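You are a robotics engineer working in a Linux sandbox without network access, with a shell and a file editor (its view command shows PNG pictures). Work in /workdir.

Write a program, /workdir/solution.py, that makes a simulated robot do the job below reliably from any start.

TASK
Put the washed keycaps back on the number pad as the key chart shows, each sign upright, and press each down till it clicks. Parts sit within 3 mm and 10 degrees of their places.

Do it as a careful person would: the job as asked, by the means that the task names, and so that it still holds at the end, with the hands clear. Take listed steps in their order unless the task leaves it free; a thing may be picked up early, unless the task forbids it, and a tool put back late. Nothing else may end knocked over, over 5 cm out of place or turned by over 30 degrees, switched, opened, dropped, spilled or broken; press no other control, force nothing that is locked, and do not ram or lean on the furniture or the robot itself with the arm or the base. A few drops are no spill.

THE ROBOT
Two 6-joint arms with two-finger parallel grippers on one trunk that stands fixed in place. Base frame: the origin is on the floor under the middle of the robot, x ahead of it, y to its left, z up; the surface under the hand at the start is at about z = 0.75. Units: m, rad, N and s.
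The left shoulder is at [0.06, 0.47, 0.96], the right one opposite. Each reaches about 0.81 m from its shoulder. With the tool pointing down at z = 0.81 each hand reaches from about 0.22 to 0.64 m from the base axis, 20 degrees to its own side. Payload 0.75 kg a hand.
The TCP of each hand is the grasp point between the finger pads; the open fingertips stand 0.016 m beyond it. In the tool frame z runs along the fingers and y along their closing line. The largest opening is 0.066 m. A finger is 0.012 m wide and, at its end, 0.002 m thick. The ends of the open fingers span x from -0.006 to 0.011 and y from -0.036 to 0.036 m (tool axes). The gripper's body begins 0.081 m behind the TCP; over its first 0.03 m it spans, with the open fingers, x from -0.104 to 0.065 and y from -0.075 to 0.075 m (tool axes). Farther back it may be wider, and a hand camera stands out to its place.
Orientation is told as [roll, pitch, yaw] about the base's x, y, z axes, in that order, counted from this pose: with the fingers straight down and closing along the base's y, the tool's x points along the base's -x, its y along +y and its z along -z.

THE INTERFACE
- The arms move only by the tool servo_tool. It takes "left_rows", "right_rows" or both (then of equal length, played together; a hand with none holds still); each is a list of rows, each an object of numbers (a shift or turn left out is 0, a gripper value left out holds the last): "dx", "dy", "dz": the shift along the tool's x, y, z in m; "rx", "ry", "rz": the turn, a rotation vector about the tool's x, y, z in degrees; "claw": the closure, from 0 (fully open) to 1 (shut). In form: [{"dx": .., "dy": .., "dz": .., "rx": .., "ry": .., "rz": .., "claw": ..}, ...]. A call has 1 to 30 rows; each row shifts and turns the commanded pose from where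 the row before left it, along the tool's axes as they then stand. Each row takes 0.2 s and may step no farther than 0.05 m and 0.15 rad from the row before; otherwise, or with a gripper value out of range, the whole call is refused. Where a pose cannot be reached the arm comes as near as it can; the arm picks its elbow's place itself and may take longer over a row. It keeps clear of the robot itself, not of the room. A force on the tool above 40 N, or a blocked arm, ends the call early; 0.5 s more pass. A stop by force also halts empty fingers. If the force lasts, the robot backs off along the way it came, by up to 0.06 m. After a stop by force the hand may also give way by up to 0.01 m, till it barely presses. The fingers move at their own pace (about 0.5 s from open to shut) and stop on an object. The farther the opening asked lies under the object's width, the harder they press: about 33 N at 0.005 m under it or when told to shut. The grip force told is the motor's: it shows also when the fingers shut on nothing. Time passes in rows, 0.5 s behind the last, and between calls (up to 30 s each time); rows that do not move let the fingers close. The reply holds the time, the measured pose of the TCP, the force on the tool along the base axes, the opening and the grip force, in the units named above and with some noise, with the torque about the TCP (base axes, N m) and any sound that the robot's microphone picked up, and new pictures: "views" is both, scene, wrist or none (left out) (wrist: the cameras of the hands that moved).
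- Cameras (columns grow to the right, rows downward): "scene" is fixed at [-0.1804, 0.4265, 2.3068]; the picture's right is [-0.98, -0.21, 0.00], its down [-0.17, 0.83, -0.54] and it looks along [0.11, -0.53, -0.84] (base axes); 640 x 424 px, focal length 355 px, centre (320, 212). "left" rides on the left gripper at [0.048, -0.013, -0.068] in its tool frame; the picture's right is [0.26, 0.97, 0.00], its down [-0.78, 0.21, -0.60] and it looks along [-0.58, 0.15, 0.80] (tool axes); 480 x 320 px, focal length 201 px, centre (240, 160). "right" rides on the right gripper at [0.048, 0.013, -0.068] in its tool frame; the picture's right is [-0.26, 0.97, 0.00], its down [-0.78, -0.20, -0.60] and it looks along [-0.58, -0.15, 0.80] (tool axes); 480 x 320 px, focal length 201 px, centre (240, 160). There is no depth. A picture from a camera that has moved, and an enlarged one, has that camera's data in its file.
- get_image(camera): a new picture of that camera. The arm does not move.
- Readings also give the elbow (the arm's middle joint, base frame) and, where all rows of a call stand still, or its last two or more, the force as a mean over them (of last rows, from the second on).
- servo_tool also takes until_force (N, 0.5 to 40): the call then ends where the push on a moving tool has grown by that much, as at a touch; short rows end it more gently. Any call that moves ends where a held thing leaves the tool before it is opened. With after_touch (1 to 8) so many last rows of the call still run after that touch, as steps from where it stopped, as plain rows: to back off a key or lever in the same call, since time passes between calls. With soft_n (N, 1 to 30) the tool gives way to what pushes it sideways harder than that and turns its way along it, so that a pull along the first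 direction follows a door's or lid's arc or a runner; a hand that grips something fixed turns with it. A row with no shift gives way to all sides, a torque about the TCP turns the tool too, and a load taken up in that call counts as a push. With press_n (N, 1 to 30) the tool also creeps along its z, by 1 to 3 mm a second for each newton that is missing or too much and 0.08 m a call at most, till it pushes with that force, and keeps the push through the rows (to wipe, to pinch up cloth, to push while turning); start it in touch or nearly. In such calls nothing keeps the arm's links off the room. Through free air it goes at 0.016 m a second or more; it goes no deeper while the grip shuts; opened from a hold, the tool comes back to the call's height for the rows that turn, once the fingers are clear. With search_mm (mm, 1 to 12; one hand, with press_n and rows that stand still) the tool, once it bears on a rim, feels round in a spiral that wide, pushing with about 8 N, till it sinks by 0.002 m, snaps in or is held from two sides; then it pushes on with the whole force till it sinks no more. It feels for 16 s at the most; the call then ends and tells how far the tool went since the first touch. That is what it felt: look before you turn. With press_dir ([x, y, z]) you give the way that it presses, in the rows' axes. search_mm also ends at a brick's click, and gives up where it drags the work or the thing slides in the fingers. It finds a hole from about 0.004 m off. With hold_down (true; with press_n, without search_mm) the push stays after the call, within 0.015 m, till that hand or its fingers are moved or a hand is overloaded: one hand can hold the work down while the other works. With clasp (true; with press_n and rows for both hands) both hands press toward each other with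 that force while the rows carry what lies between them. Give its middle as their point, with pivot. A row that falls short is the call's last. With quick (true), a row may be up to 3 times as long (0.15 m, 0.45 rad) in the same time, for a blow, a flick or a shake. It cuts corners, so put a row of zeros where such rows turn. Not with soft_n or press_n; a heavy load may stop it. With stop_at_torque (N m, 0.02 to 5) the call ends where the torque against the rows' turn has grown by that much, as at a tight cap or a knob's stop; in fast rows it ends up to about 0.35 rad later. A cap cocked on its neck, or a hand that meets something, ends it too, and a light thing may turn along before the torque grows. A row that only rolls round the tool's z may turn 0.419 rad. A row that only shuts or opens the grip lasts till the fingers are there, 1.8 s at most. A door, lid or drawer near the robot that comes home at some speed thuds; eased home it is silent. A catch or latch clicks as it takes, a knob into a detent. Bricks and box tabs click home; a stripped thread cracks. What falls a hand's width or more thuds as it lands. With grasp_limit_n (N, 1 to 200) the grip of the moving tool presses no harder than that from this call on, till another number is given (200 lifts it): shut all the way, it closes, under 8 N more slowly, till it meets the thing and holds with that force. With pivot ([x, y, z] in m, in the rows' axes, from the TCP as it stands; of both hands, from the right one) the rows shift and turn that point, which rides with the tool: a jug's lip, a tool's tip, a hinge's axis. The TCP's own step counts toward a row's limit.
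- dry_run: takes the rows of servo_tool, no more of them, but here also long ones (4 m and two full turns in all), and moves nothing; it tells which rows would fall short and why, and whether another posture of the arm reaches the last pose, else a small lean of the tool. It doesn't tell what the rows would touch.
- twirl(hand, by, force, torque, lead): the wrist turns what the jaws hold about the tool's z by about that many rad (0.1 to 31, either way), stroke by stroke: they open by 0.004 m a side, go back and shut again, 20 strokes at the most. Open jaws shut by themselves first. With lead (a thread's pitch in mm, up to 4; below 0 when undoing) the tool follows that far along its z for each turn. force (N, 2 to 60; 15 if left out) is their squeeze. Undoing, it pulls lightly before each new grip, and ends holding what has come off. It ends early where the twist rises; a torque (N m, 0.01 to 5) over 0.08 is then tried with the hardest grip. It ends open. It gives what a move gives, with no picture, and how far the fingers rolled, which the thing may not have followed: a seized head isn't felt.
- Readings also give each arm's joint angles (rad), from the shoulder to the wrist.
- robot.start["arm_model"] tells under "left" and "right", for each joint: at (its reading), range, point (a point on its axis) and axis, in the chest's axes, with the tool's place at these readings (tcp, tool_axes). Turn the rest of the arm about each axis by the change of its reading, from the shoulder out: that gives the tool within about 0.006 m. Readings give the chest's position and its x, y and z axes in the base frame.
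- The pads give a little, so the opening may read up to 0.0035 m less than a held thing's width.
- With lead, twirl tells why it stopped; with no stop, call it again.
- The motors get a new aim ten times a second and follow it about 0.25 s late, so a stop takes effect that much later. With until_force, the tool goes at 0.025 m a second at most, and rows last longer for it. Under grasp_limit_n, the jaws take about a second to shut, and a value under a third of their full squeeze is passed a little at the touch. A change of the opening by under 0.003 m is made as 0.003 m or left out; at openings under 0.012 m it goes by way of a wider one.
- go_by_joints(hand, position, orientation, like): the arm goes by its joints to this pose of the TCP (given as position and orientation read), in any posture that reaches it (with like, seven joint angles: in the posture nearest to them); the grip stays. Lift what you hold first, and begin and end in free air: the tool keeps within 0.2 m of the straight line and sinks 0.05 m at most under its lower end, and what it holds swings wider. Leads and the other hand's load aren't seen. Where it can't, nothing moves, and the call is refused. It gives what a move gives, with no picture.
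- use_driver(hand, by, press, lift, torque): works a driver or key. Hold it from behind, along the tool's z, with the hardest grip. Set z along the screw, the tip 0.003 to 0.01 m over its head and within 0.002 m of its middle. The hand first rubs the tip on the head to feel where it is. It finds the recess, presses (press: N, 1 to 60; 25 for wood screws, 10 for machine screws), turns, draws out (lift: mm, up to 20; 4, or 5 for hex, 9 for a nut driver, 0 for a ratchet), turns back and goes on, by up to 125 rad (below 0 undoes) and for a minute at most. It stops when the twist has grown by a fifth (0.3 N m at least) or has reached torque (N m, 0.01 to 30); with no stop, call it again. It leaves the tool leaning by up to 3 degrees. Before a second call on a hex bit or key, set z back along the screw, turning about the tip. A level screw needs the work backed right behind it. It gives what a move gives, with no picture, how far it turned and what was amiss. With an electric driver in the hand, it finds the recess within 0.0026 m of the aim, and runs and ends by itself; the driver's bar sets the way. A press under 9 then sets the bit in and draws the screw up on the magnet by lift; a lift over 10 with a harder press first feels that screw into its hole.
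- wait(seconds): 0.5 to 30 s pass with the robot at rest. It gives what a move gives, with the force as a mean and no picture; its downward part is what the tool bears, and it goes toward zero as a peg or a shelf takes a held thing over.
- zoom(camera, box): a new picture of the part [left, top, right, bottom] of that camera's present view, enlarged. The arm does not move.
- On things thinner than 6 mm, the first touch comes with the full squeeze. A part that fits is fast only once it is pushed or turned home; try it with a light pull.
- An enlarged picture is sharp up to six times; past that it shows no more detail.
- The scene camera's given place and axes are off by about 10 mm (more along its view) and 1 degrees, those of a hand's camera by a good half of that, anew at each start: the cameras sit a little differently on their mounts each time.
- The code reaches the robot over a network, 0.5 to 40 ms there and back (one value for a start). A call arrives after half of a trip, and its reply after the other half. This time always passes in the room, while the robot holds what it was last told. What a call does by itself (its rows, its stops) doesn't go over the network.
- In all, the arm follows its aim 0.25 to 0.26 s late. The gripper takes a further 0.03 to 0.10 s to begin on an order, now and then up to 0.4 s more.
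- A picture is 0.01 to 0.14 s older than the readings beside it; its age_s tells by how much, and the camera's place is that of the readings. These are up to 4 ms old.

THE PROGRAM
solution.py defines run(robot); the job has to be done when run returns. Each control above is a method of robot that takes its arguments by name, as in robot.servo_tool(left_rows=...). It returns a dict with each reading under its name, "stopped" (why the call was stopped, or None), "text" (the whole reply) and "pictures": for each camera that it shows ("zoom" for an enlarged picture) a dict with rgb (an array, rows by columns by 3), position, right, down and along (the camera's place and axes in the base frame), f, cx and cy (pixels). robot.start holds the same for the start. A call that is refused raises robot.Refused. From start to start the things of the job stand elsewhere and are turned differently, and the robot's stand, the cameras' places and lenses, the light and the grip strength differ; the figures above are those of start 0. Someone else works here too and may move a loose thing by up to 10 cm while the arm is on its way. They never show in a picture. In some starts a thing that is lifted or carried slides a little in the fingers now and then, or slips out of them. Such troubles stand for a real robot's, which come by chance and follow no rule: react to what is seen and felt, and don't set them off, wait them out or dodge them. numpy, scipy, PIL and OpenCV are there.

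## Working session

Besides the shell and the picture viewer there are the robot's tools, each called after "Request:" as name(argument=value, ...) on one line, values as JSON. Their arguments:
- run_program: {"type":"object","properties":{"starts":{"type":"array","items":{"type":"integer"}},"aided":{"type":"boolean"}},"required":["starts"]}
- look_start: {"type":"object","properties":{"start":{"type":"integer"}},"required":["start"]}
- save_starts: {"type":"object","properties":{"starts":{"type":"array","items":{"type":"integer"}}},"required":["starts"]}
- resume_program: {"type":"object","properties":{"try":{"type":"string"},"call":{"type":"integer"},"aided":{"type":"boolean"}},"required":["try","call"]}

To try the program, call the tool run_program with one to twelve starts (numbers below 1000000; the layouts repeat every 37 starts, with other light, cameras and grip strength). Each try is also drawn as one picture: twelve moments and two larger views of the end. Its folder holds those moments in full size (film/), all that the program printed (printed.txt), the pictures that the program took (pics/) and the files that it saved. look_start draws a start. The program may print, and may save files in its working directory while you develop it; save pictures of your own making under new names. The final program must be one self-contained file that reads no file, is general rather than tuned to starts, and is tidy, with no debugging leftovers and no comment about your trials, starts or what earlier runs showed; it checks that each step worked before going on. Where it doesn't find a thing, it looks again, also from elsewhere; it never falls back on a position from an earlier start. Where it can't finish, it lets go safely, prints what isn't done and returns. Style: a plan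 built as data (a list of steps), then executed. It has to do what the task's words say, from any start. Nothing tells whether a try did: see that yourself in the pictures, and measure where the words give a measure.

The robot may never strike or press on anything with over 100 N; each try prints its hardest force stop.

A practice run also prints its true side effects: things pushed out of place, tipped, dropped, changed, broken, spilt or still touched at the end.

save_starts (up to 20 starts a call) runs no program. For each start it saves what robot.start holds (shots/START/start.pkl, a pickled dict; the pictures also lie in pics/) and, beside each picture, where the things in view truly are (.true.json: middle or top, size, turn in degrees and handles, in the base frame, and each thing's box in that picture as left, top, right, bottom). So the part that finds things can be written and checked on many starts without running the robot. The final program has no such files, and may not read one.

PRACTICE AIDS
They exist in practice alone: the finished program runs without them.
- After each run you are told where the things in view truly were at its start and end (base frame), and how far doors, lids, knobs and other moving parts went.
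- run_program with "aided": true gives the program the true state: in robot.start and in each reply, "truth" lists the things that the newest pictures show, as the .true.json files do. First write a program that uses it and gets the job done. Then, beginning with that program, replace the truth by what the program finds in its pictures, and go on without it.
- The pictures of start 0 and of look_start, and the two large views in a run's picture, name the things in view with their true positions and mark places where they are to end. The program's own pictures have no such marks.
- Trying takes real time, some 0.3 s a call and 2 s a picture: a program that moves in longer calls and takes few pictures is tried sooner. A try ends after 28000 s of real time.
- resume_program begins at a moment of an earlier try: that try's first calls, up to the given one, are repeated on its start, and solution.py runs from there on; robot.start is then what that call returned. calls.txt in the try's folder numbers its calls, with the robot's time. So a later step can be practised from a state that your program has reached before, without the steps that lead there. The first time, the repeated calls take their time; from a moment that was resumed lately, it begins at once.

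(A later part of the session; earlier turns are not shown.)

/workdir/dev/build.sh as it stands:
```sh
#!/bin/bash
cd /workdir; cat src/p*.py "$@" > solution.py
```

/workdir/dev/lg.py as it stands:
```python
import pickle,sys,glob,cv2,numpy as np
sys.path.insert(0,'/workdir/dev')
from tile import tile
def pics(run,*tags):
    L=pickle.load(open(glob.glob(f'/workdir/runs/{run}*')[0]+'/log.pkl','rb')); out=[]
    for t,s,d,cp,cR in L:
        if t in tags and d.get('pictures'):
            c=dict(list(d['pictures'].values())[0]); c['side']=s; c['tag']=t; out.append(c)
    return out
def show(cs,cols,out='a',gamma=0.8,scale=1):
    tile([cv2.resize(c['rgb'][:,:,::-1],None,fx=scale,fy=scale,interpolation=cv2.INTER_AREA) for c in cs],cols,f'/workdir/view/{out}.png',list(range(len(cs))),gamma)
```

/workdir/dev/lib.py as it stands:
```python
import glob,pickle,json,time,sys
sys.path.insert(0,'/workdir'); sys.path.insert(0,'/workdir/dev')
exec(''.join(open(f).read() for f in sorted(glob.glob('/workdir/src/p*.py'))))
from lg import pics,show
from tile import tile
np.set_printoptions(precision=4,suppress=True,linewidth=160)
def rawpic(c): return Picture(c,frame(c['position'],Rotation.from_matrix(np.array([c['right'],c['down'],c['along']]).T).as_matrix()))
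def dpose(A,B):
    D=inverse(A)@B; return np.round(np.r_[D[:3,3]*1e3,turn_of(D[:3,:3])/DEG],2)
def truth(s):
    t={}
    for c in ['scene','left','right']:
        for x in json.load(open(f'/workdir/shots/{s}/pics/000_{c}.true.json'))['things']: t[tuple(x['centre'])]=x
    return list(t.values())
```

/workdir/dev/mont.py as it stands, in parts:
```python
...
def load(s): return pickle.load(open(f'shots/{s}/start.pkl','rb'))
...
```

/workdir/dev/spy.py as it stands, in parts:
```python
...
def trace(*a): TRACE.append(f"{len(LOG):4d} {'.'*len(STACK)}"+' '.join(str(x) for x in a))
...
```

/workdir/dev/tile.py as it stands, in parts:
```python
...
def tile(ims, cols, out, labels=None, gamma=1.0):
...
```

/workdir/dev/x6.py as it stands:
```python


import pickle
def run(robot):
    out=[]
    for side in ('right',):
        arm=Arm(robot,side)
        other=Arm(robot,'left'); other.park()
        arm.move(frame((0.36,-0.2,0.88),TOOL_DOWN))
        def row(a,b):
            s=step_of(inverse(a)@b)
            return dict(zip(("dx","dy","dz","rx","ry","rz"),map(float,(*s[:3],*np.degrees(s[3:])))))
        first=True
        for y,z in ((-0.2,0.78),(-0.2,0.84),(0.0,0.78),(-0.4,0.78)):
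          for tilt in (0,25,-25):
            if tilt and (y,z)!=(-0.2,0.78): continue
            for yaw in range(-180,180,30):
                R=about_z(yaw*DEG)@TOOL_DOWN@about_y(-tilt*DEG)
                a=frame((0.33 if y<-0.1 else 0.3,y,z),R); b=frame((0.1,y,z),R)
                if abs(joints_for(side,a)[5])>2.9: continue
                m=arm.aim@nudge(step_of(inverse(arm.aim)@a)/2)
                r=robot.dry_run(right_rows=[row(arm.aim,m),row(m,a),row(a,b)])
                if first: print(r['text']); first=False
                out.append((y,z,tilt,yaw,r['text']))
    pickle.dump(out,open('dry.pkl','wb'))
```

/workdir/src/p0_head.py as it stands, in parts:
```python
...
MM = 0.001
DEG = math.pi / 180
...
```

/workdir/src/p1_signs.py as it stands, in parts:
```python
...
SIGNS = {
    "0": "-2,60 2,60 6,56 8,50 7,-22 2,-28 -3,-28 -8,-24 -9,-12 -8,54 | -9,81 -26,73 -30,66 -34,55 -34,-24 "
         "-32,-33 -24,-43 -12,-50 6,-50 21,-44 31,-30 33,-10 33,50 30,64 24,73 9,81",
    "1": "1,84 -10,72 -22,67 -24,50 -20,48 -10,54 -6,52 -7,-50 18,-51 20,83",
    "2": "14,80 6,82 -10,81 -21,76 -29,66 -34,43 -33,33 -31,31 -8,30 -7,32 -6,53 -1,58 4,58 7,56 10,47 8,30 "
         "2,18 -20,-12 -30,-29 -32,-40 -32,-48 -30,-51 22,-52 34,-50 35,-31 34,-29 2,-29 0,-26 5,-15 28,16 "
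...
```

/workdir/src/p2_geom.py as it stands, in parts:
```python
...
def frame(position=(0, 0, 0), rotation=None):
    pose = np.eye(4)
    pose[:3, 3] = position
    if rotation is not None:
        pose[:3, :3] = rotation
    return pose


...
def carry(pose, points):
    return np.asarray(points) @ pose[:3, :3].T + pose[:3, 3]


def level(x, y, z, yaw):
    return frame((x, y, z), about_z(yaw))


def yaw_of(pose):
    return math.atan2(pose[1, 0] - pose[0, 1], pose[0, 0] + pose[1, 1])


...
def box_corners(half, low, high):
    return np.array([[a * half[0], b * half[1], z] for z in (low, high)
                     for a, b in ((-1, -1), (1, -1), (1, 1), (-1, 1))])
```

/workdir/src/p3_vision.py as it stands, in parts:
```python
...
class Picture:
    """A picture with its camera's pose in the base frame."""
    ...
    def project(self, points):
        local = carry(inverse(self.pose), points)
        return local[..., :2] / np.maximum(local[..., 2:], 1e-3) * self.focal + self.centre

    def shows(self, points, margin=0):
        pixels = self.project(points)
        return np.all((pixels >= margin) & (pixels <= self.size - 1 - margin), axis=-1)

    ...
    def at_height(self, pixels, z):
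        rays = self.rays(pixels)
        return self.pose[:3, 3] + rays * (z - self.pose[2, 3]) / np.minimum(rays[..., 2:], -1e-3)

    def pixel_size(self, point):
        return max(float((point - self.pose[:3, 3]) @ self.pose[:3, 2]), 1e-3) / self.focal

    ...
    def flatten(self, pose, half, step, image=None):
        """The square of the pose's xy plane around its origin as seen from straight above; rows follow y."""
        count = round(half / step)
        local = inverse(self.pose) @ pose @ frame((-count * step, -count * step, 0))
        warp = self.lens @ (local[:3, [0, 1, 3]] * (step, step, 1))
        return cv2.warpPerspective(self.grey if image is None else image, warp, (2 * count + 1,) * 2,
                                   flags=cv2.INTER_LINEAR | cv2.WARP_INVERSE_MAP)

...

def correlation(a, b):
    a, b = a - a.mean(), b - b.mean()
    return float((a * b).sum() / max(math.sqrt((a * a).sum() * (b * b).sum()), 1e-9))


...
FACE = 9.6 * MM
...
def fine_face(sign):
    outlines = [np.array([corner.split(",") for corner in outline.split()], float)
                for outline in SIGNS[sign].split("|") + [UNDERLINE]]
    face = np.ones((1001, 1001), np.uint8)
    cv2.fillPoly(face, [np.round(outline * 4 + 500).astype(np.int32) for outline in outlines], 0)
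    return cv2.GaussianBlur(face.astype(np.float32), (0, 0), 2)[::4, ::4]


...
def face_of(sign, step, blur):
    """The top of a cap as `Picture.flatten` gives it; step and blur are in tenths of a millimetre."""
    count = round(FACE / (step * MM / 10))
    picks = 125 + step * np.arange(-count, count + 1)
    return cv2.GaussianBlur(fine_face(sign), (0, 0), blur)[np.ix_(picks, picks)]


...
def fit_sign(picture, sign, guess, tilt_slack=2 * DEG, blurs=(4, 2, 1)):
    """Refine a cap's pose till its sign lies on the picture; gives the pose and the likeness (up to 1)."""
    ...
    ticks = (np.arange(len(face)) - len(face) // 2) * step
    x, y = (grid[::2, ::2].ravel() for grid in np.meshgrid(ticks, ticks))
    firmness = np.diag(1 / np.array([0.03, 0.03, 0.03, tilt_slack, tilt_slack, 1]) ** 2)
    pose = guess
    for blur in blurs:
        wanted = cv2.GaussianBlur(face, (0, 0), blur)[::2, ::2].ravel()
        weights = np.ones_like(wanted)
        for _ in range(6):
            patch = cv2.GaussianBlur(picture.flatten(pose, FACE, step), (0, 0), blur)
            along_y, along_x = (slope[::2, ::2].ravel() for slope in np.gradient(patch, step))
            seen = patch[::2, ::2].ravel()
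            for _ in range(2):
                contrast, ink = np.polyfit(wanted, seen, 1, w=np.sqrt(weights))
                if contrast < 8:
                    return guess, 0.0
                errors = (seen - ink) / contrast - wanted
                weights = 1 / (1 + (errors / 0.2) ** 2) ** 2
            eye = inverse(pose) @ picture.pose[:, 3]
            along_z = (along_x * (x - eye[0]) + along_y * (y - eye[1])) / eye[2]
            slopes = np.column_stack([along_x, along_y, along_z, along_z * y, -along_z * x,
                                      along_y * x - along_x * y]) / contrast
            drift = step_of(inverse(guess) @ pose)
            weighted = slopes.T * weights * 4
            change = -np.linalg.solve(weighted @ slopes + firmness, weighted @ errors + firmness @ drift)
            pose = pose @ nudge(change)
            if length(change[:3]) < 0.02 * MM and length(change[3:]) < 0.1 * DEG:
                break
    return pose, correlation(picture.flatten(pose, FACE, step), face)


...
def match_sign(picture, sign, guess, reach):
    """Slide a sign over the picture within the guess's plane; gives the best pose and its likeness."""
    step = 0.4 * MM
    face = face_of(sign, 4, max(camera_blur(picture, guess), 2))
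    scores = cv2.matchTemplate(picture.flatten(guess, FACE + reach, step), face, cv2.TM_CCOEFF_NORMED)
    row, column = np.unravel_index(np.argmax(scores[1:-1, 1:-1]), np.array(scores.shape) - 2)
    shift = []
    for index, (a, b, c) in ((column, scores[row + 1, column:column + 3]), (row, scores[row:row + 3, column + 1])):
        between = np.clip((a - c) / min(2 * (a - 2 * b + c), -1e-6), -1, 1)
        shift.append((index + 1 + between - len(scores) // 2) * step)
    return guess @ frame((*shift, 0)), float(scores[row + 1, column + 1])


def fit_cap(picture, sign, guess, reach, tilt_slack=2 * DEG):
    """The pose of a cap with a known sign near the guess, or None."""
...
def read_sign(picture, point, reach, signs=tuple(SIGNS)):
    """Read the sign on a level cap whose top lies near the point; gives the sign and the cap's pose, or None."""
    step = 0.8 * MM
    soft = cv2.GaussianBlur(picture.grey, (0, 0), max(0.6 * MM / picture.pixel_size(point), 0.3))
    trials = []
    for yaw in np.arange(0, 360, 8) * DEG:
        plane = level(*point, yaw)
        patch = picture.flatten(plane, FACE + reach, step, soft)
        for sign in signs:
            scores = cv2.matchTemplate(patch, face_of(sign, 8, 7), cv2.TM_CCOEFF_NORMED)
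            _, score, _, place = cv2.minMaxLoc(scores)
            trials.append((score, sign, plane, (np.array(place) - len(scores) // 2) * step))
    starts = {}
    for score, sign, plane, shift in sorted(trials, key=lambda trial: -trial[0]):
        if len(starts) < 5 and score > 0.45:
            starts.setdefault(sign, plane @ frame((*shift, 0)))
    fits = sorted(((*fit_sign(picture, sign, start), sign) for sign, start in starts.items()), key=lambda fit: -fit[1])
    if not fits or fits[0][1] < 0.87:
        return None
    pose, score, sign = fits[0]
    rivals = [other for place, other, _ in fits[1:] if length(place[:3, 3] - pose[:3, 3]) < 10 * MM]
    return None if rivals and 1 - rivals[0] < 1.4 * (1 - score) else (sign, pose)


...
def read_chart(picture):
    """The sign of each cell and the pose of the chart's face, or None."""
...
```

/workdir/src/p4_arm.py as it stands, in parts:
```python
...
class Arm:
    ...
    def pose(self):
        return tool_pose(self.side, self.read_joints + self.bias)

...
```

```bash
cd /workdir; tail -5 runs/011_start11/printed.txt; cat dev/plantest.py dev/tile.py; python3 - <<'E'
import sys; sys.path.insert(0,'dev')
from lib import *
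for s in range(37):
    t=[x for x in truth(s) if 'keycap' in x['name']] if 'name' in truth(s)[0] else None
    if t is None: print(truth(s)[0]); break
    xs=sorted(t,key=lambda x:x['centre'][0])[:2]
    if xs[0]['centre'][0]<0.26: print(s,[(x['name'][:4],x['centre'][:2],x.get('turn',x.get('turn_deg'))) for x in xs])
E
```

```text
1003 seat/pick/descend Setback: the right arm did not get through (out of reach).
1022 shift/put Setback: the place for cap 7 is not free.
1046 shift/put Setback: the place for cap 7 is not free.
Not done: cap NUM is not on its stem; cap x is not on its stem; cap 7 is not on its stem; cap 4 is not on its stem; cap 5 is not on its stem; cap 2 is not on its stem; cap - is not on its stem; cap + is not on its stem; cap ENT is not on its stem; cap 0 is not on its stem; the pad is not back in its place.
1363s real
from lib import *
CH=['NUM','/','x','7','8','9','4','5','6','1','2','3','-','+','ENT','0','DEL']
def desk_of(s):
    T=truth(s); d=Desk(); p=[t for t in T if t['name']=='number pad'][0]
    d.pad=level(*p['centre'][:2],PAD_Z,p['yaw']*DEG)@frame(-PAD_MIDDLE); d.home=d.pad
    nx=min((.395,.445,.495,.545),key=lambda v:abs(v-p['centre'][0])); ny=min((-.11,-.06,-.01,.04,.09),key=lambda v:abs(v-p['centre'][1]))
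    d.board=(level(nx-.04,ny,BOARD_Z,0),np.array([.167,.397])); d.chart=CH
    d.chart_face=frame((nx+.262,ny-.04,.867),about_z(6*DEG)@np.array([[0,.537,-.843],[-1,0,0],[0,.843,.537]]))
    sq=[c for c in CH if c not in LONG_CAPS]; lg=['+','ENT','0']
    for t in sorted(T,key=lambda t:(t['centre'][1]>p['centre'][1],t['centre'][1])):
        if t['name']=='keycap' and sq: d.caps[sq.pop()]=level(*t['centre'][:2],.772,t['yaw']*DEG)
        if t['name']=='long keycap':
            n='ENT' if t['centre'][1]<p['centre'][1] else '+' if '+' in lg else '0'; lg.remove(n); d.caps[n]=level(*t['centre'][:2],.772,t['yaw']*DEG)
    for n in lg+sq:
        for x,y in [(.059,.231),(.056,.323),(-.036,.326),(-.123,.238),(-.034,.239),(-.12,-.325),(-.034,-.324),(.06,-.32),(-.12,-.235)]:
            c=level(nx+x,ny+y,.772,-71*DEG)
            if room_at(carry(c,outline_of(half_size(n))),d.others(n)).min()>.018: d.caps[n]=c; break
    return d
def tilt(g): return round(math.acos(-g[2,2])/DEG)
if __name__=='__main__':
  for s in range(37):
    d=desk_of(s); t0=time.time(); W={side:d.workplace(side) for side in SHOULDER}; side=min(W,key=lambda k:W[k][0]); goal=W[side][1]
    h=d.handle(side,goal); out=f"{s} n{len(d.caps)} {side[0]} {W['left'][0]:.0f}/{W['right'][0]:.0f} d={np.round((goal-d.pad)[:2,3]*100).astype(int)} r={upright_stretch(side,carry(goal,STEMS+UP*SEATED_TOP)).max():.3f} h{h[1]}/{tilt(h[2]) if h[1] is not None else None}"
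    mt=ms=0;n1=n2=0
    def shift(n,goal):
        global mt,ms,out
        w=d.way_to_shift(n,side,goal)
        if w is None: out+=f' FAIL{n}'; return
        mt=max(mt,tilt(w[1])); ms=max(ms,stretch(w[0],d.caps[n]@w[1]),stretch(w[0],w[2]@w[1])); d.caps[n]=w[2]
    for n in d.in_the_way(goal): shift(n,goal); n1+=1
    d.pad=goal
    for n in sorted(d.caps,key=lambda n:upright_stretch(side,d.caps[n][:3,3])):
        for i in range(3):
            if d.seating_grip(side,n,d.caps[n],d.pad) is not None: break
            shift(n,goal); n2+=1
        else: out+=f' STUCK{n}'
        del d.caps[n]; d.seated[CH.index(n)]=n
    h=d.handle(side,d.home)
    print(out,'clear',n1,'fetch',n2,'tilt',mt,f'{ms:.3f} back {h[1]}/{tilt(h[2]) if h[1] is not None else None} {time.time()-t0:.0f}s')
import sys, cv2, numpy as np
def tile(ims, cols, out, labels=None, gamma=1.0):
    h=max(i.shape[0] for i in ims); w=max(i.shape[1] for i in ims)
    rows=(len(ims)+cols-1)//cols
    M=np.zeros((rows*h,cols*w,3),np.uint8)
    for k,i in enumerate(ims):
        if i.ndim==2: i=np.dstack([i]*3)
        if gamma!=1: i=(255*(i/255.)**gamma).astype(np.uint8)
        i=np.ascontiguousarray(i)
        if labels: cv2.putText(i,str(labels[k]),(3,14),0,0.45,(0,255,255),1)
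        M[k//cols*h:k//cols*h+i.shape[0],k%cols*w:k%cols*w+i.shape[1]]=i
    cv2.imwrite(out,M)
if __name__=='__main__':
    out=sys.argv[1]; cols=int(sys.argv[2]); fs=sys.argv[3:]
    tile([cv2.imread(f) for f in fs],cols,out,[f.split('/')[-1] for f in fs],0.75)
8 [('keyc', [0.259, -0.279], None), ('keyc', [0.272, 0.278], None)]
11 [('long', [0.216, -0.22], None), ('keyc', [0.272, 0.228], None)]
17 [('keyc', [0.232, -0.405], None), ('long', [0.28, -0.306], None)]
18 [('long', [0.232, -0.293], None), ('keyc', [0.274, -0.436], None)]
22 [('long', [0.247, -0.147], None), ('keyc', [0.29, -0.219], None)]
32 [('long', [0.258, -0.154], None), ('keyc', [0.272, -0.281], None)]
```

View /workdir/runs/011_start11/pics/133_zoom.png

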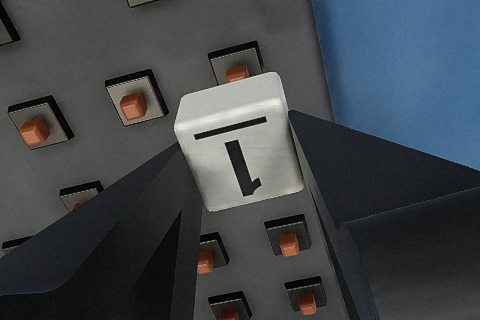

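```bash
cd /workdir; cat >> dev/lib.py <<'E'
class Run:
    def __init__(s,name):
        s.dir=sorted(glob.glob(f'/workdir/runs/{name}*'))[0]; s.L=pickle.load(open(s.dir+'/log.pkl','rb'))
        fs=sorted((f for f in glob.glob(s.dir+'/pics/*.png') if not f.split('/')[-1].startswith('000_')),key=lambda f:int(f.split('/')[-1].split('_')[0]))
        idx=[i for i,e in enumerate(s.L) if e[2]['pictures']]; s.file=dict(zip(idx,fs))
        if len(idx)!=len(fs): print('count differs',len(idx),len(fs))
    def pic(s,i):
        d=dict(list(s.L[i][2]['pictures'].values())[0]); d['rgb']=cv2.imread(s.file[i])[...,::-1]
        p=Picture(d,s.L[i][4][0]); p.tool=s.L[i][4][1]; return p
    def show(s,ids,cols=3,out='/workdir/view/a.png',gamma=.8):
        ids=[i for i in ids if i in s.file]; tile([cv2.imread(s.file[i]) for i in ids],cols,out,[f'{i} {s.L[i][0]}' for i in ids],gamma)
E
python3 - <<'E'
import sys; sys.path.insert(0,'dev')
from lib import *
R=Run('011'); R.show(range(130,136),2)
p=R.pic(131); print(p.tool[:3,3]); r=read_sign(p,np.array([.210,-.224,.772]),.025); print(r)
E
```

```text
[ 0.2117 -0.2227  0.8325]
None
```

View /workdir/view/a.png

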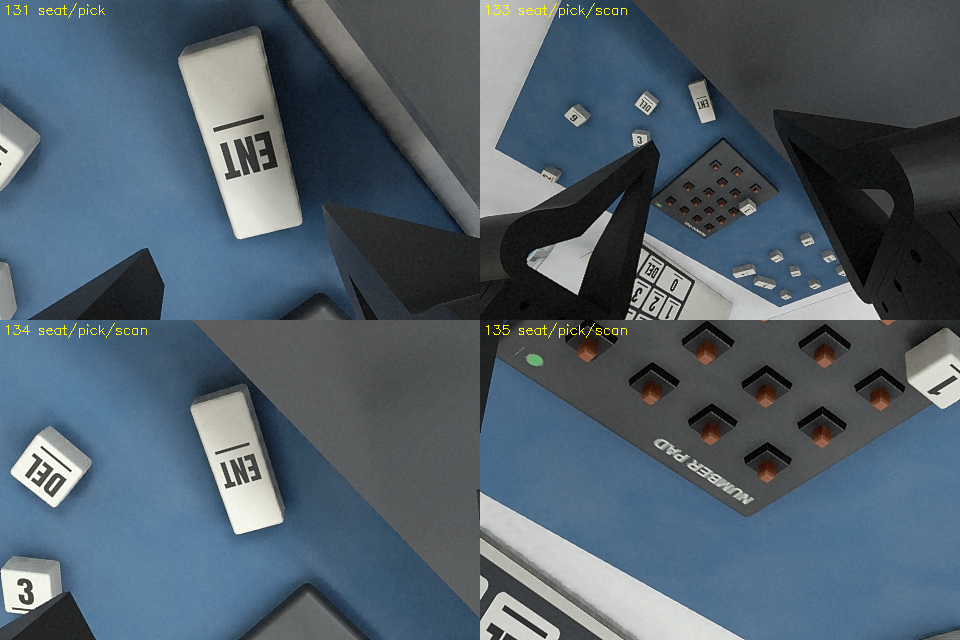

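```bash
cd /workdir; cat > dev/t4.py <<'E'
from lib import *
R=Run('011')
p=R.pic(131); point=np.array([.210,-.224,.772])
step=.8*MM; reach=.025
soft = cv2.GaussianBlur(p.grey, (0, 0), max(0.6 * MM / p.pixel_size(point), 0.3))
trials=[]
for yaw in np.arange(0, 360, 8) * DEG:
    plane = level(*point, yaw)
    patch = p.flatten(plane, FACE + reach, step, soft)
    for sign in SIGNS:
        scores = cv2.matchTemplate(patch, face_of(sign, 8, 7), cv2.TM_CCOEFF_NORMED)
        _, score, _, place = cv2.minMaxLoc(scores)
        trials.append((score, sign, plane, (np.array(place) - len(scores) // 2) * step))
trials.sort(key=lambda t:-t[0])
seen=set()
for sc,sign,plane,shift in trials:
    if sign in seen: continue
    seen.add(sign); st=plane@frame((*shift,0)); f=fit_sign(p,sign,st); print(round(sc,2),sign,round(yaw_of(plane)/DEG),shift,round(f[1],3),dpose(st,f[0]))
print(fit_cap(p,'ENT',level(*point,-30*DEG),.02))
E
python3 dev/t4.py
```

```text
0.78 ENT -32 [-0.0016 -0.0016] 0.848 [ 0.06 -0.1  -0.15 -1.71  0.21  0.95]
0.66 DEL -32 [-0.0008 -0.0016] 0.542 [ 0.93  1.64 -5.19  1.46  0.64 -0.54]
0.56 NUM -32 [-0.0024 -0.0016] 0.413 [ 0.29  1.55 -4.84  0.6   0.59 -0.97]
0.49 8 -24 [ 0.0112 -0.0168] 0.405 [-6.43 -7.5  29.92 -0.3  -0.11  1.08]
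0.49 0 -24 [ 0.0112 -0.0184] 0.39 [-5.61 -5.98 27.28 -0.37  0.01  0.2 ]
0.49 x 56 [ 0.0008 -0.0024] 0.437 [ 1.77 -0.31 -4.92  0.95 -0.72  1.35]
0.49 6 -24 [ 0.0112 -0.0184] 0.383 [-5.41 -5.87 26.13 -0.37 -0.15 -0.44]
0.49 5 -24 [ 0.012  -0.0152] 0.365 [-6.8  -6.6  32.22 -0.33 -0.11 -0.64]
0.49 4 -16 [ 0.0088 -0.0184] 0.389 [-7.11 -5.45 29.71 -0.27 -0.3  -0.05]
0.48 9 -24 [ 0.0112 -0.016 ] 0.393 [-6.61 -8.12 30.43 -0.3  -0.07  0.49]
0.47 + 64 [ 0.0008 -0.0024] 0.385 [ 1.38 -0.85 -4.78  0.22 -0.31 -0.68]
0.46 2 -24 [ 0.0112 -0.016 ] 0.37 [-7.14 -8.58 32.81 -0.41  0.04  0.52]
0.46 3 136 [-0.016   0.0096] 0.352 [ 3.58  7.64 29.1   0.39  0.09  1.33]
0.45 7 168 [-0.0168 -0.0152] 0.368 [ -4.17  -5.25 -10.93   0.96   1.04  -0.03]
0.44 1 -40 [ 0.0144 -0.0208] 0.366 [-4.09 -3.87 27.14  0.03  0.11  6.63]
0.44 / -8 [0.0152 0.0056] 0.329 [-10.55  -9.53  33.04  -0.02  -0.3    0.01]
0.38 - -96 [-0.0008 -0.0032] 0.274 [-0.29  0.2  -1.24  0.22 -0.02 -1.17]
[[ 0.8615  0.5077 -0.0026  0.2082]
 [-0.5076  0.8614  0.0156 -0.2243]
 [ 0.0101 -0.0122  0.9999  0.7706]
 [ 0.      0.      0.      1.    ]]
```

```bash
cd /workdir; cat > dev/t5.py <<'E'
from lib import *
import re
R=Run('011')
tr=open(R.dir+'/trace.txt').read().splitlines()
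done={}; ims=[]; lab=[]
for l in tr:
    m=re.match(r'\s*(\d+) \.*pick (\w) (\S+)',l)
    if not m or m[3] in done: continue
    i=int(m[1]); sign=m[3]
    while i not in R.file: i+=1
    p=R.pic(i); pt=carry(p.tool,(0,0,0.058)); pt[2]=.772
    best=max((fit_sign(p,sign,match_sign(p,sign,level(*pt,y*DEG),.02)[0]) for y in range(0,360,10)),key=lambda f:f[1])
    done[sign]=best[1]
    a=p.flatten(best[0],FACE,.1*MM); a=(a-a.min())/(a.max()-a.min()); f=face_of(sign,1,1)
    ims.append((np.dstack([a,a,f])[::-1]*255).astype(np.uint8)); lab.append(f'{sign} {best[1]:.3f}')
print(done); tile(ims,6,'view/a.png',lab)
E
python3 dev/t5.py
```

```text
{'8': 0.985775887966156, 'DEL': 0.9791707992553711, '1': 0.9742832779884338, 'ENT': 0.8491999506950378, '6': 0.9824713468551636, '3': 0.9854974746704102, '/': 0.9717344641685486, '2': 0.9805358052253723, '9': 0.9934625029563904, '7': 0.9913883805274963, '+': 0.9949034452438354, 'NUM': 0.991458535194397, '5': 0.9913015961647034, '0': 0.995760440826416, 'x': 0.9915387630462646, '4': 0.9918136596679688, '-': 0.9782417416572571}
```

View /workdir/view/a.png

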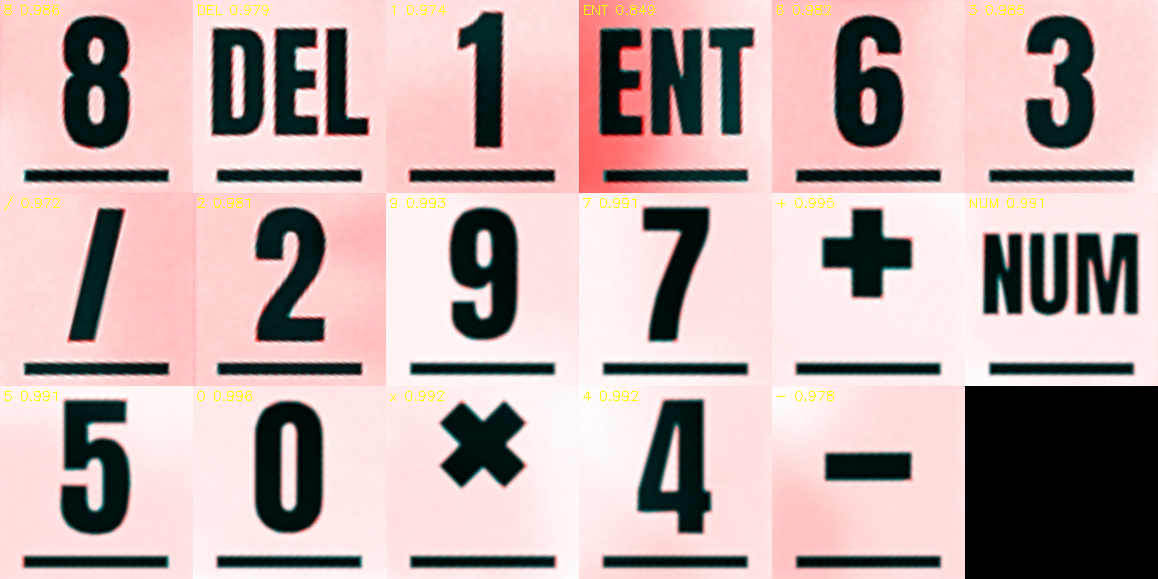

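```bash
cd /workdir; python3 - <<'E'
s=open('dev/x6.py').read()
s=s.replace("((-0.2,0.78),(-0.2,0.84),(0.0,0.78),(-0.4,0.78))","((-0.15,0.755),(-0.15,0.765),(-0.15,0.773),(-0.15,0.795),(-0.15,0.81),(-0.15,0.86),(-0.15,0.88),(-0.35,0.78),(-0.47,0.78),(-0.47,0.84),(-0.47,0.94))").replace("range(-180,180,30)","(0,45,90,135,180)")
open('dev/x6.py','w').write(s)
E
dev/build.sh dev/x6.py
```

```text
(no output)
```

Request:
run_program(starts=[11], aided=true)

```text
start 11: the program ran to its end; ended at 7 s after 54 calls; force stops 0; side effects: none; picture: runs/013_start11/film.png
truly, at the start (base frame, m): number pad middle [0.395, -0.01, 0.768], turned -90.0 degrees; keycap middle [0.272, 0.228, 0.764], turned -92.0 degrees; keycap middle [0.456, -0.245, 0.764], turned -70.0 degrees; keycap middle [0.276, 0.306, 0.764], turned -70.0 degrees; keycap middle [0.451, 0.313, 0.764], turned -85.0 degrees; keycap middle [0.359, 0.145, 0.764], turned -89.0 degrees; keycap middle [0.401, -0.177, 0.764], turned 105.0 degrees; keycap middle [0.275, 0.14, 0.764], turned -100.0 degrees; long keycap middle [0.456, 0.142, 0.764], turned -108.0 degrees; keycap middle [0.361, 0.316, 0.764], turned -82.0 degrees; keycap middle [0.363, 0.229, 0.764], turned -110.0 degrees; keycap middle [0.361, -0.334, 0.764], turned -99.0 degrees; keycap middle [0.275, -0.335, 0.764], turned -76.0 degrees; keycap middle [0.5, -0.32, 0.764], turned -177.0 degrees; keycap middle [0.326, -0.248, 0.764], turned 129.0 degrees; long keycap middle [0.216, -0.22, 0.764], turned -29.0 degrees
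truly, at the end (base frame, m): number pad middle [0.395, -0.01, 0.768], turned -90.0 degrees; keycap middle [0.272, 0.228, 0.764], turned -92.0 degrees; keycap middle [0.456, -0.245, 0.764], turned -70.0 degrees; keycap middle [0.276, 0.306, 0.764], turned -70.0 degrees; keycap middle [0.451, 0.313, 0.764], turned -85.0 degrees; keycap middle [0.359, 0.145, 0.764], turned -89.0 degrees; keycap middle [0.401, -0.177, 0.764], turned 105.0 degrees; keycap middle [0.275, 0.14, 0.764], turned -100.0 degrees; long keycap middle [0.456, 0.142, 0.764], turned -108.0 degrees; keycap middle [0.361, 0.316, 0.764], turned -82.0 degrees; keycap middle [0.363, 0.229, 0.764], turned -110.0 degrees; keycap middle [0.361, -0.334, 0.764], turned -99.0 degrees; keycap middle [0.275, -0.335, 0.764], turned -76.0 degrees; keycap middle [0.5, -0.32, 0.764], turned -177.0 degrees; keycap middle [0.326, -0.248, 0.764], turned 129.0 degrees; long keycap middle [0.216, -0.22, 0.764], turned -29.0 degrees
right hand would fall short: row 3 (row 3: the arm would meet the robot's body; short by 0.133 m and 0.0 rad; no clear posture reaches the last pose from here)
```

```bash
cd /workdir; python3 - <<'E'
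import pickle,re,collections
D=collections.defaultdict(list)
for y,z,t,yaw,tx in pickle.load(open('runs/013_start11/dry.pkl','rb')):
    m=re.findall(r'row (\d): ([^;]*); short by ([\d.]+) m and ([\d.]+)',tx)
    D[y,z].append((yaw,[(a+b[-3:],round(0.1+float(c),3)) for a,b,c,d in m]))
for k,v in D.items(): print(k,v)
E
```

```text
(-0.15, 0.755) [(0, [('3ody', 0.233)]), (45, [('3ody', 0.238)]), (90, [('3ody', 0.25)]), (135, [('3ody', 0.241)]), (180, [('3ody', 0.204)])]
(-0.15, 0.765) [(0, [('3ody', 0.203)]), (45, [('3ody', 0.238)]), (90, [('3ody', 0.236)]), (135, [('3ody', 0.237)]), (180, [('3ody', 0.204)])]
(-0.15, 0.773) [(0, [('3ody', 0.203)]), (45, [('3ody', 0.238)]), (90, [('3ody', 0.236)]), (135, [('3ody', 0.237)]), (180, [('3ody', 0.204)])]
(-0.15, 0.795) [(0, [('3ody', 0.195)]), (45, [('3ody', 0.228)]), (90, [('3ody', 0.232)]), (135, [('3ody', 0.229)]), (180, [('3ody', 0.196)])]
(-0.15, 0.81) [(0, [('3ody', 0.192)]), (45, [('3ody', 0.222)]), (90, [('3ody', 0.226)]), (135, [('3ody', 0.221)]), (180, [('3ody', 0.191)])]
(-0.15, 0.86) [(0, []), (45, []), (90, []), (135, []), (180, [])]
(-0.15, 0.88) [(0, []), (45, []), (90, []), (135, []), (180, [])]
(-0.35, 0.78) [(0, [('3ody', 0.203)]), (45, [('3ody', 0.238)]), (90, [('3ody', 0.236)]), (135, [('3ody', 0.237)]), (180, [('3ody', 0.204)])]
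(-0.47, 0.78) [(0, [('3ody', 0.232)]), (45, [('3ody', 0.238)]), (90, [('3ody', 0.245)]), (135, [('3ody', 0.242)])]
(-0.47, 0.84) [(0, [('3ody', 0.198)]), (45, [('3ody', 0.224)]), (90, [('3ody', 0.226)]), (135, [('3ody', 0.224)])]
(-0.47, 0.94) [(0, [('3ody', 0.14)]), (45, [('3ody', 0.16)]), (90, [('3ody', 0.163)]), (135, [('3ody', 0.156)])]
```

```bash
cd /workdir; cat > dev/t6.py <<'E'
from lib import *
R=Run('011')
for i in (19,20):
    if i in R.file:
        p=R.pic(i); r=read_chart(p)
        if r:
            F=r[1]; print(i,F.round(3),p.pose[:3,3])
            im=np.ascontiguousarray(p.rgb[...,::-1].astype(np.uint8))
            for x in (-.3,.12):
                for y in (-.15,.15): cv2.circle(im,tuple(p.project(carry(F,(x,y,0))).astype(int).tolist()),3,(0,0,255))
            cv2.imwrite('view/a.png',cv2.resize(im,None,fx=2,fy=2))
for s in range(37):
    T=truth(s); pad=[t for t in T if t['name']=='number pad'][0]
    print(s,pad['centre'],pad['yaw'],[(t['name'],t['centre'],t['yaw']) for t in T if 'key' not in t['name'][-6:] and t is not pad]) if s in(0,1,2,3,11) or any('chart' in t['name'] for t in T) else 0
E
python3 dev/t6.py | cut -c1-220
```

```text
20 [[-0.193  0.474 -0.859  0.62 ]
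 [-0.981 -0.104  0.163 -0.041]
 [-0.013  0.875  0.485  0.882]
 [ 0.     0.     0.     1.   ]] [ 0.2548 -0.103   1.0888]
0 [0.545, -0.06, 0.768] -90.0 []
1 [0.545, -0.06, 0.768] -90.0 []
2 [0.495, -0.01, 0.768] -90.0 []
3 [0.545, 0.09, 0.768] -90.0 []
11 [0.395, -0.01, 0.768] -90.0 []
23 [0.435, -0.061, 0.768] -89.0 [('blue parts board', [0.395, -0.061, 0.753], -89.0), ('key chart', [0.71, 0.001, 0.883], -84.0)]
```

View /workdir/view/a.png

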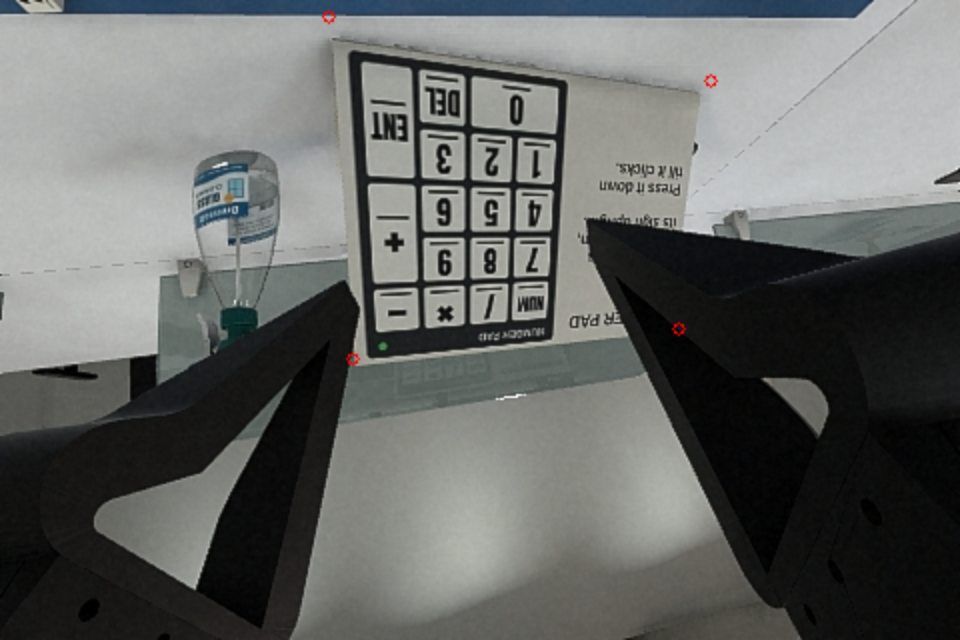

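```bash
cd /workdir; python3 - <<'E'
import re
def sub(f,a,b,n=1):
    s=open(f).read(); assert s.count(a)>=1,(f,a); open(f,'w').write(s.replace(a,b) if n==0 else s.replace(a,b,n))
# vision: even out shadows
V='src/p3_vision.py'
sub(V,'''def correlation(a, b):''','''def evenly_lit(patch, step):
    """A flattened picture of print as a share of its paper's brightness, which takes shadows out."""
    size = round(5.5 * MM / step) | 1
    return patch / (cv2.morphologyEx(patch, cv2.MORPH_CLOSE, np.ones((size, size), np.uint8)) + 4)


def correlation(a, b):''')
sub(V,'''    return cv2.GaussianBlur(fine_face(sign), (0, 0), blur)[np.ix_(picks, picks)]''',
'''    return evenly_lit(200 * cv2.GaussianBlur(fine_face(sign), (0, 0), blur)[np.ix_(picks, picks)] + 20, step * MM / 10)''')
sub(V,'''            patch = cv2.GaussianBlur(picture.flatten(pose, FACE, step), (0, 0), blur)''',
'''            patch = cv2.GaussianBlur(evenly_lit(picture.flatten(pose, FACE, step), step), (0, 0), blur)''')
sub(V,"if contrast < 8:","if contrast < 0.1:")
sub(V,"correlation(picture.flatten(pose, FACE, step), face)","correlation(evenly_lit(picture.flatten(pose, FACE, step), step), face)")
sub(V,'''    scores = cv2.matchTemplate(picture.flatten(guess, FACE + reach, step), face, cv2.TM_CCOEFF_NORMED)''',
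'''    scores = cv2.matchTemplate(evenly_lit(picture.flatten(guess, FACE + reach, step), step), face, cv2.TM_CCOEFF_NORMED)''')
sub(V,"patch = picture.flatten(plane, FACE + reach, step, soft)","patch = evenly_lit(picture.flatten(plane, FACE + reach, step, soft), step)")
E
python3 dev/t5.py; python3 dev/t4.py | head -4
cat > dev/t7.py <<'E'
from lib import *
R=Run('011')
print(read_chart(R.pic(20))[0])
caps={'+':(454,131),'9':(273,134),'7':(358,138),'0':(453,211),'5':(364,221),'NUM':(272,222),'x':(279,301),'4':(363,308),'-':(454,309),'6':(350,-340),'1':(265,-339),'3':(318,-255),'ENT':(210,-224),'8':(395,-186),'DEL':(271,-168),'2':(491,-328),'/':(449,-253)}
for i in range(21,55):
    if i not in R.file: continue
    p=R.pic(i); o=[]
    for s,(x,y) in caps.items():
        pt=np.array([x*MM,y*MM,.772])
        if p.shows(pt+box_corners((.012,.012),0,0)).all() and p.pixel_size(pt)<2.2*MM:
            t=time.time(); r=read_sign(p,pt,.022); o.append((s,r and r[0],r and round(fit_sign(p,r[0],r[1])[1],2)))
    print(i,R.L[i][1],f'{p.pixel_size(p.at_height(p.size/2,.77))*1e3:.2f}',o)
E
python3 dev/t7.py
```

```text
{'8': 0.9886887669563293, 'DEL': 0.9810172319412231, '1': 0.9844838380813599, 'ENT': 0.9778043627738953, '6': 0.9872798919677734, '3': 0.9876241683959961, '/': 0.987450122833252, '2': 0.9857345819473267, '9': 0.9968302249908447, '7': 0.9963180422782898, '+': 0.9956524968147278, 'NUM': 0.9919636845588684, '5': 0.9951270818710327, '0': 0.9967927932739258, 'x': 0.9964370727539062, '4': 0.9972033500671387, '-': 0.995715320110321}
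0.75 ENT -32 [-0.0016 -0.0016] 0.978 [ 0.22  0.15 -1.04 -1.33 -0.48  1.51]
0.51 DEL -32 [-0.0008 -0.0016] 0.658 [-0.51 -1.14  3.15 -3.   -0.89  1.51]
0.48 x 56 [ 0.0008 -0.0024] 0.391 [ 0.6  -0.14 -1.01  0.38 -0.71  2.69]
0.46 NUM -32 [-0.0024 -0.0016] 0.486 [-0.17 -1.32  4.3   0.54  0.51  1.99]
['NUM', '/', 'x', '7', '8', '9', '4', '5', '6', '1', '2', '3', '-', '+', 'ENT', '0', 'DEL']
23 get_image 1.70 [('+', '+', 0.95), ('9', '9', 0.95), ('7', '7', 0.96), ('0', None, None), ('5', '5', 0.95), ('NUM', 'NUM', 0.95), ('x', 'x', 0.98), ('4', '4', 0.97), ('-', None, None), ('ENT', None, None), ('DEL', None, None)]
24 zoom 0.41 [('+', '+', 0.99), ('0', '0', 0.99)]
25 zoom 0.40 [('9', '9', 0.99)]
26 zoom 0.40 [('7', '7', 0.99), ('5', '5', 0.99)]
27 zoom 0.40 [('+', '+', 0.98), ('0', '0', 0.99)]
28 zoom 0.41 [('7', '7', 0.99), ('5', '5', 0.99)]
29 zoom 0.40 [('9', '9', 0.99), ('NUM', 'NUM', 0.99), ('x', 'x', 1.0)]
30 zoom 0.40 [('NUM', 'NUM', 0.99), ('x', 'x', 1.0)]
31 zoom 0.41 [('5', '5', 0.99), ('4', '4', 0.99)]
32 zoom 0.40 []
33 zoom 0.45 []
35 get_image 1.70 [('+', '+', 0.98), ('7', '7', 0.99), ('0', '0', 0.98), ('5', '5', 0.99), ('-', '-', 0.99)]
36 zoom 0.41 []
37 zoom 0.44 [('+', '+', 0.99)]
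38 zoom 0.40 [('-', '-', 0.99)]
39 zoom 0.41 []
40 zoom 0.45 []
43 get_image 1.59 [('9', None, None), ('7', None, None), ('NUM', None, None), ('x', None, None), ('6', '6', 0.95), ('1', '1', 0.97), ('3', '3', 0.95), ('ENT', 'ENT', 0.94), ('8', None, None), ('DEL', 'DEL', 0.89), ('2', None, None), ('/', '/', 0.92)]
44 zoom 0.40 [('6', '6', 0.99)]
45 zoom 0.40 [('1', '1', 0.99)]
46 zoom 0.40 [('3', '3', 0.99)]
47 zoom 0.41 [('/', None, None)]
48 zoom 0.40 [('ENT', 'ENT', 0.98)]
49 zoom 0.41 [('8', '8', 0.99)]
50 zoom 0.41 [('DEL', 'DEL', 0.99)]
52 get_image 1.57 [('+', None, None), ('8', '8', 0.95), ('2', '2', 0.96), ('/', '/', 0.93)]
53 zoom 0.41 [('2', '2', 0.99), ('/', None, None)]
54 zoom 0.41 [('2', '2', 0.99), ('/', '/', 0.99)]
```

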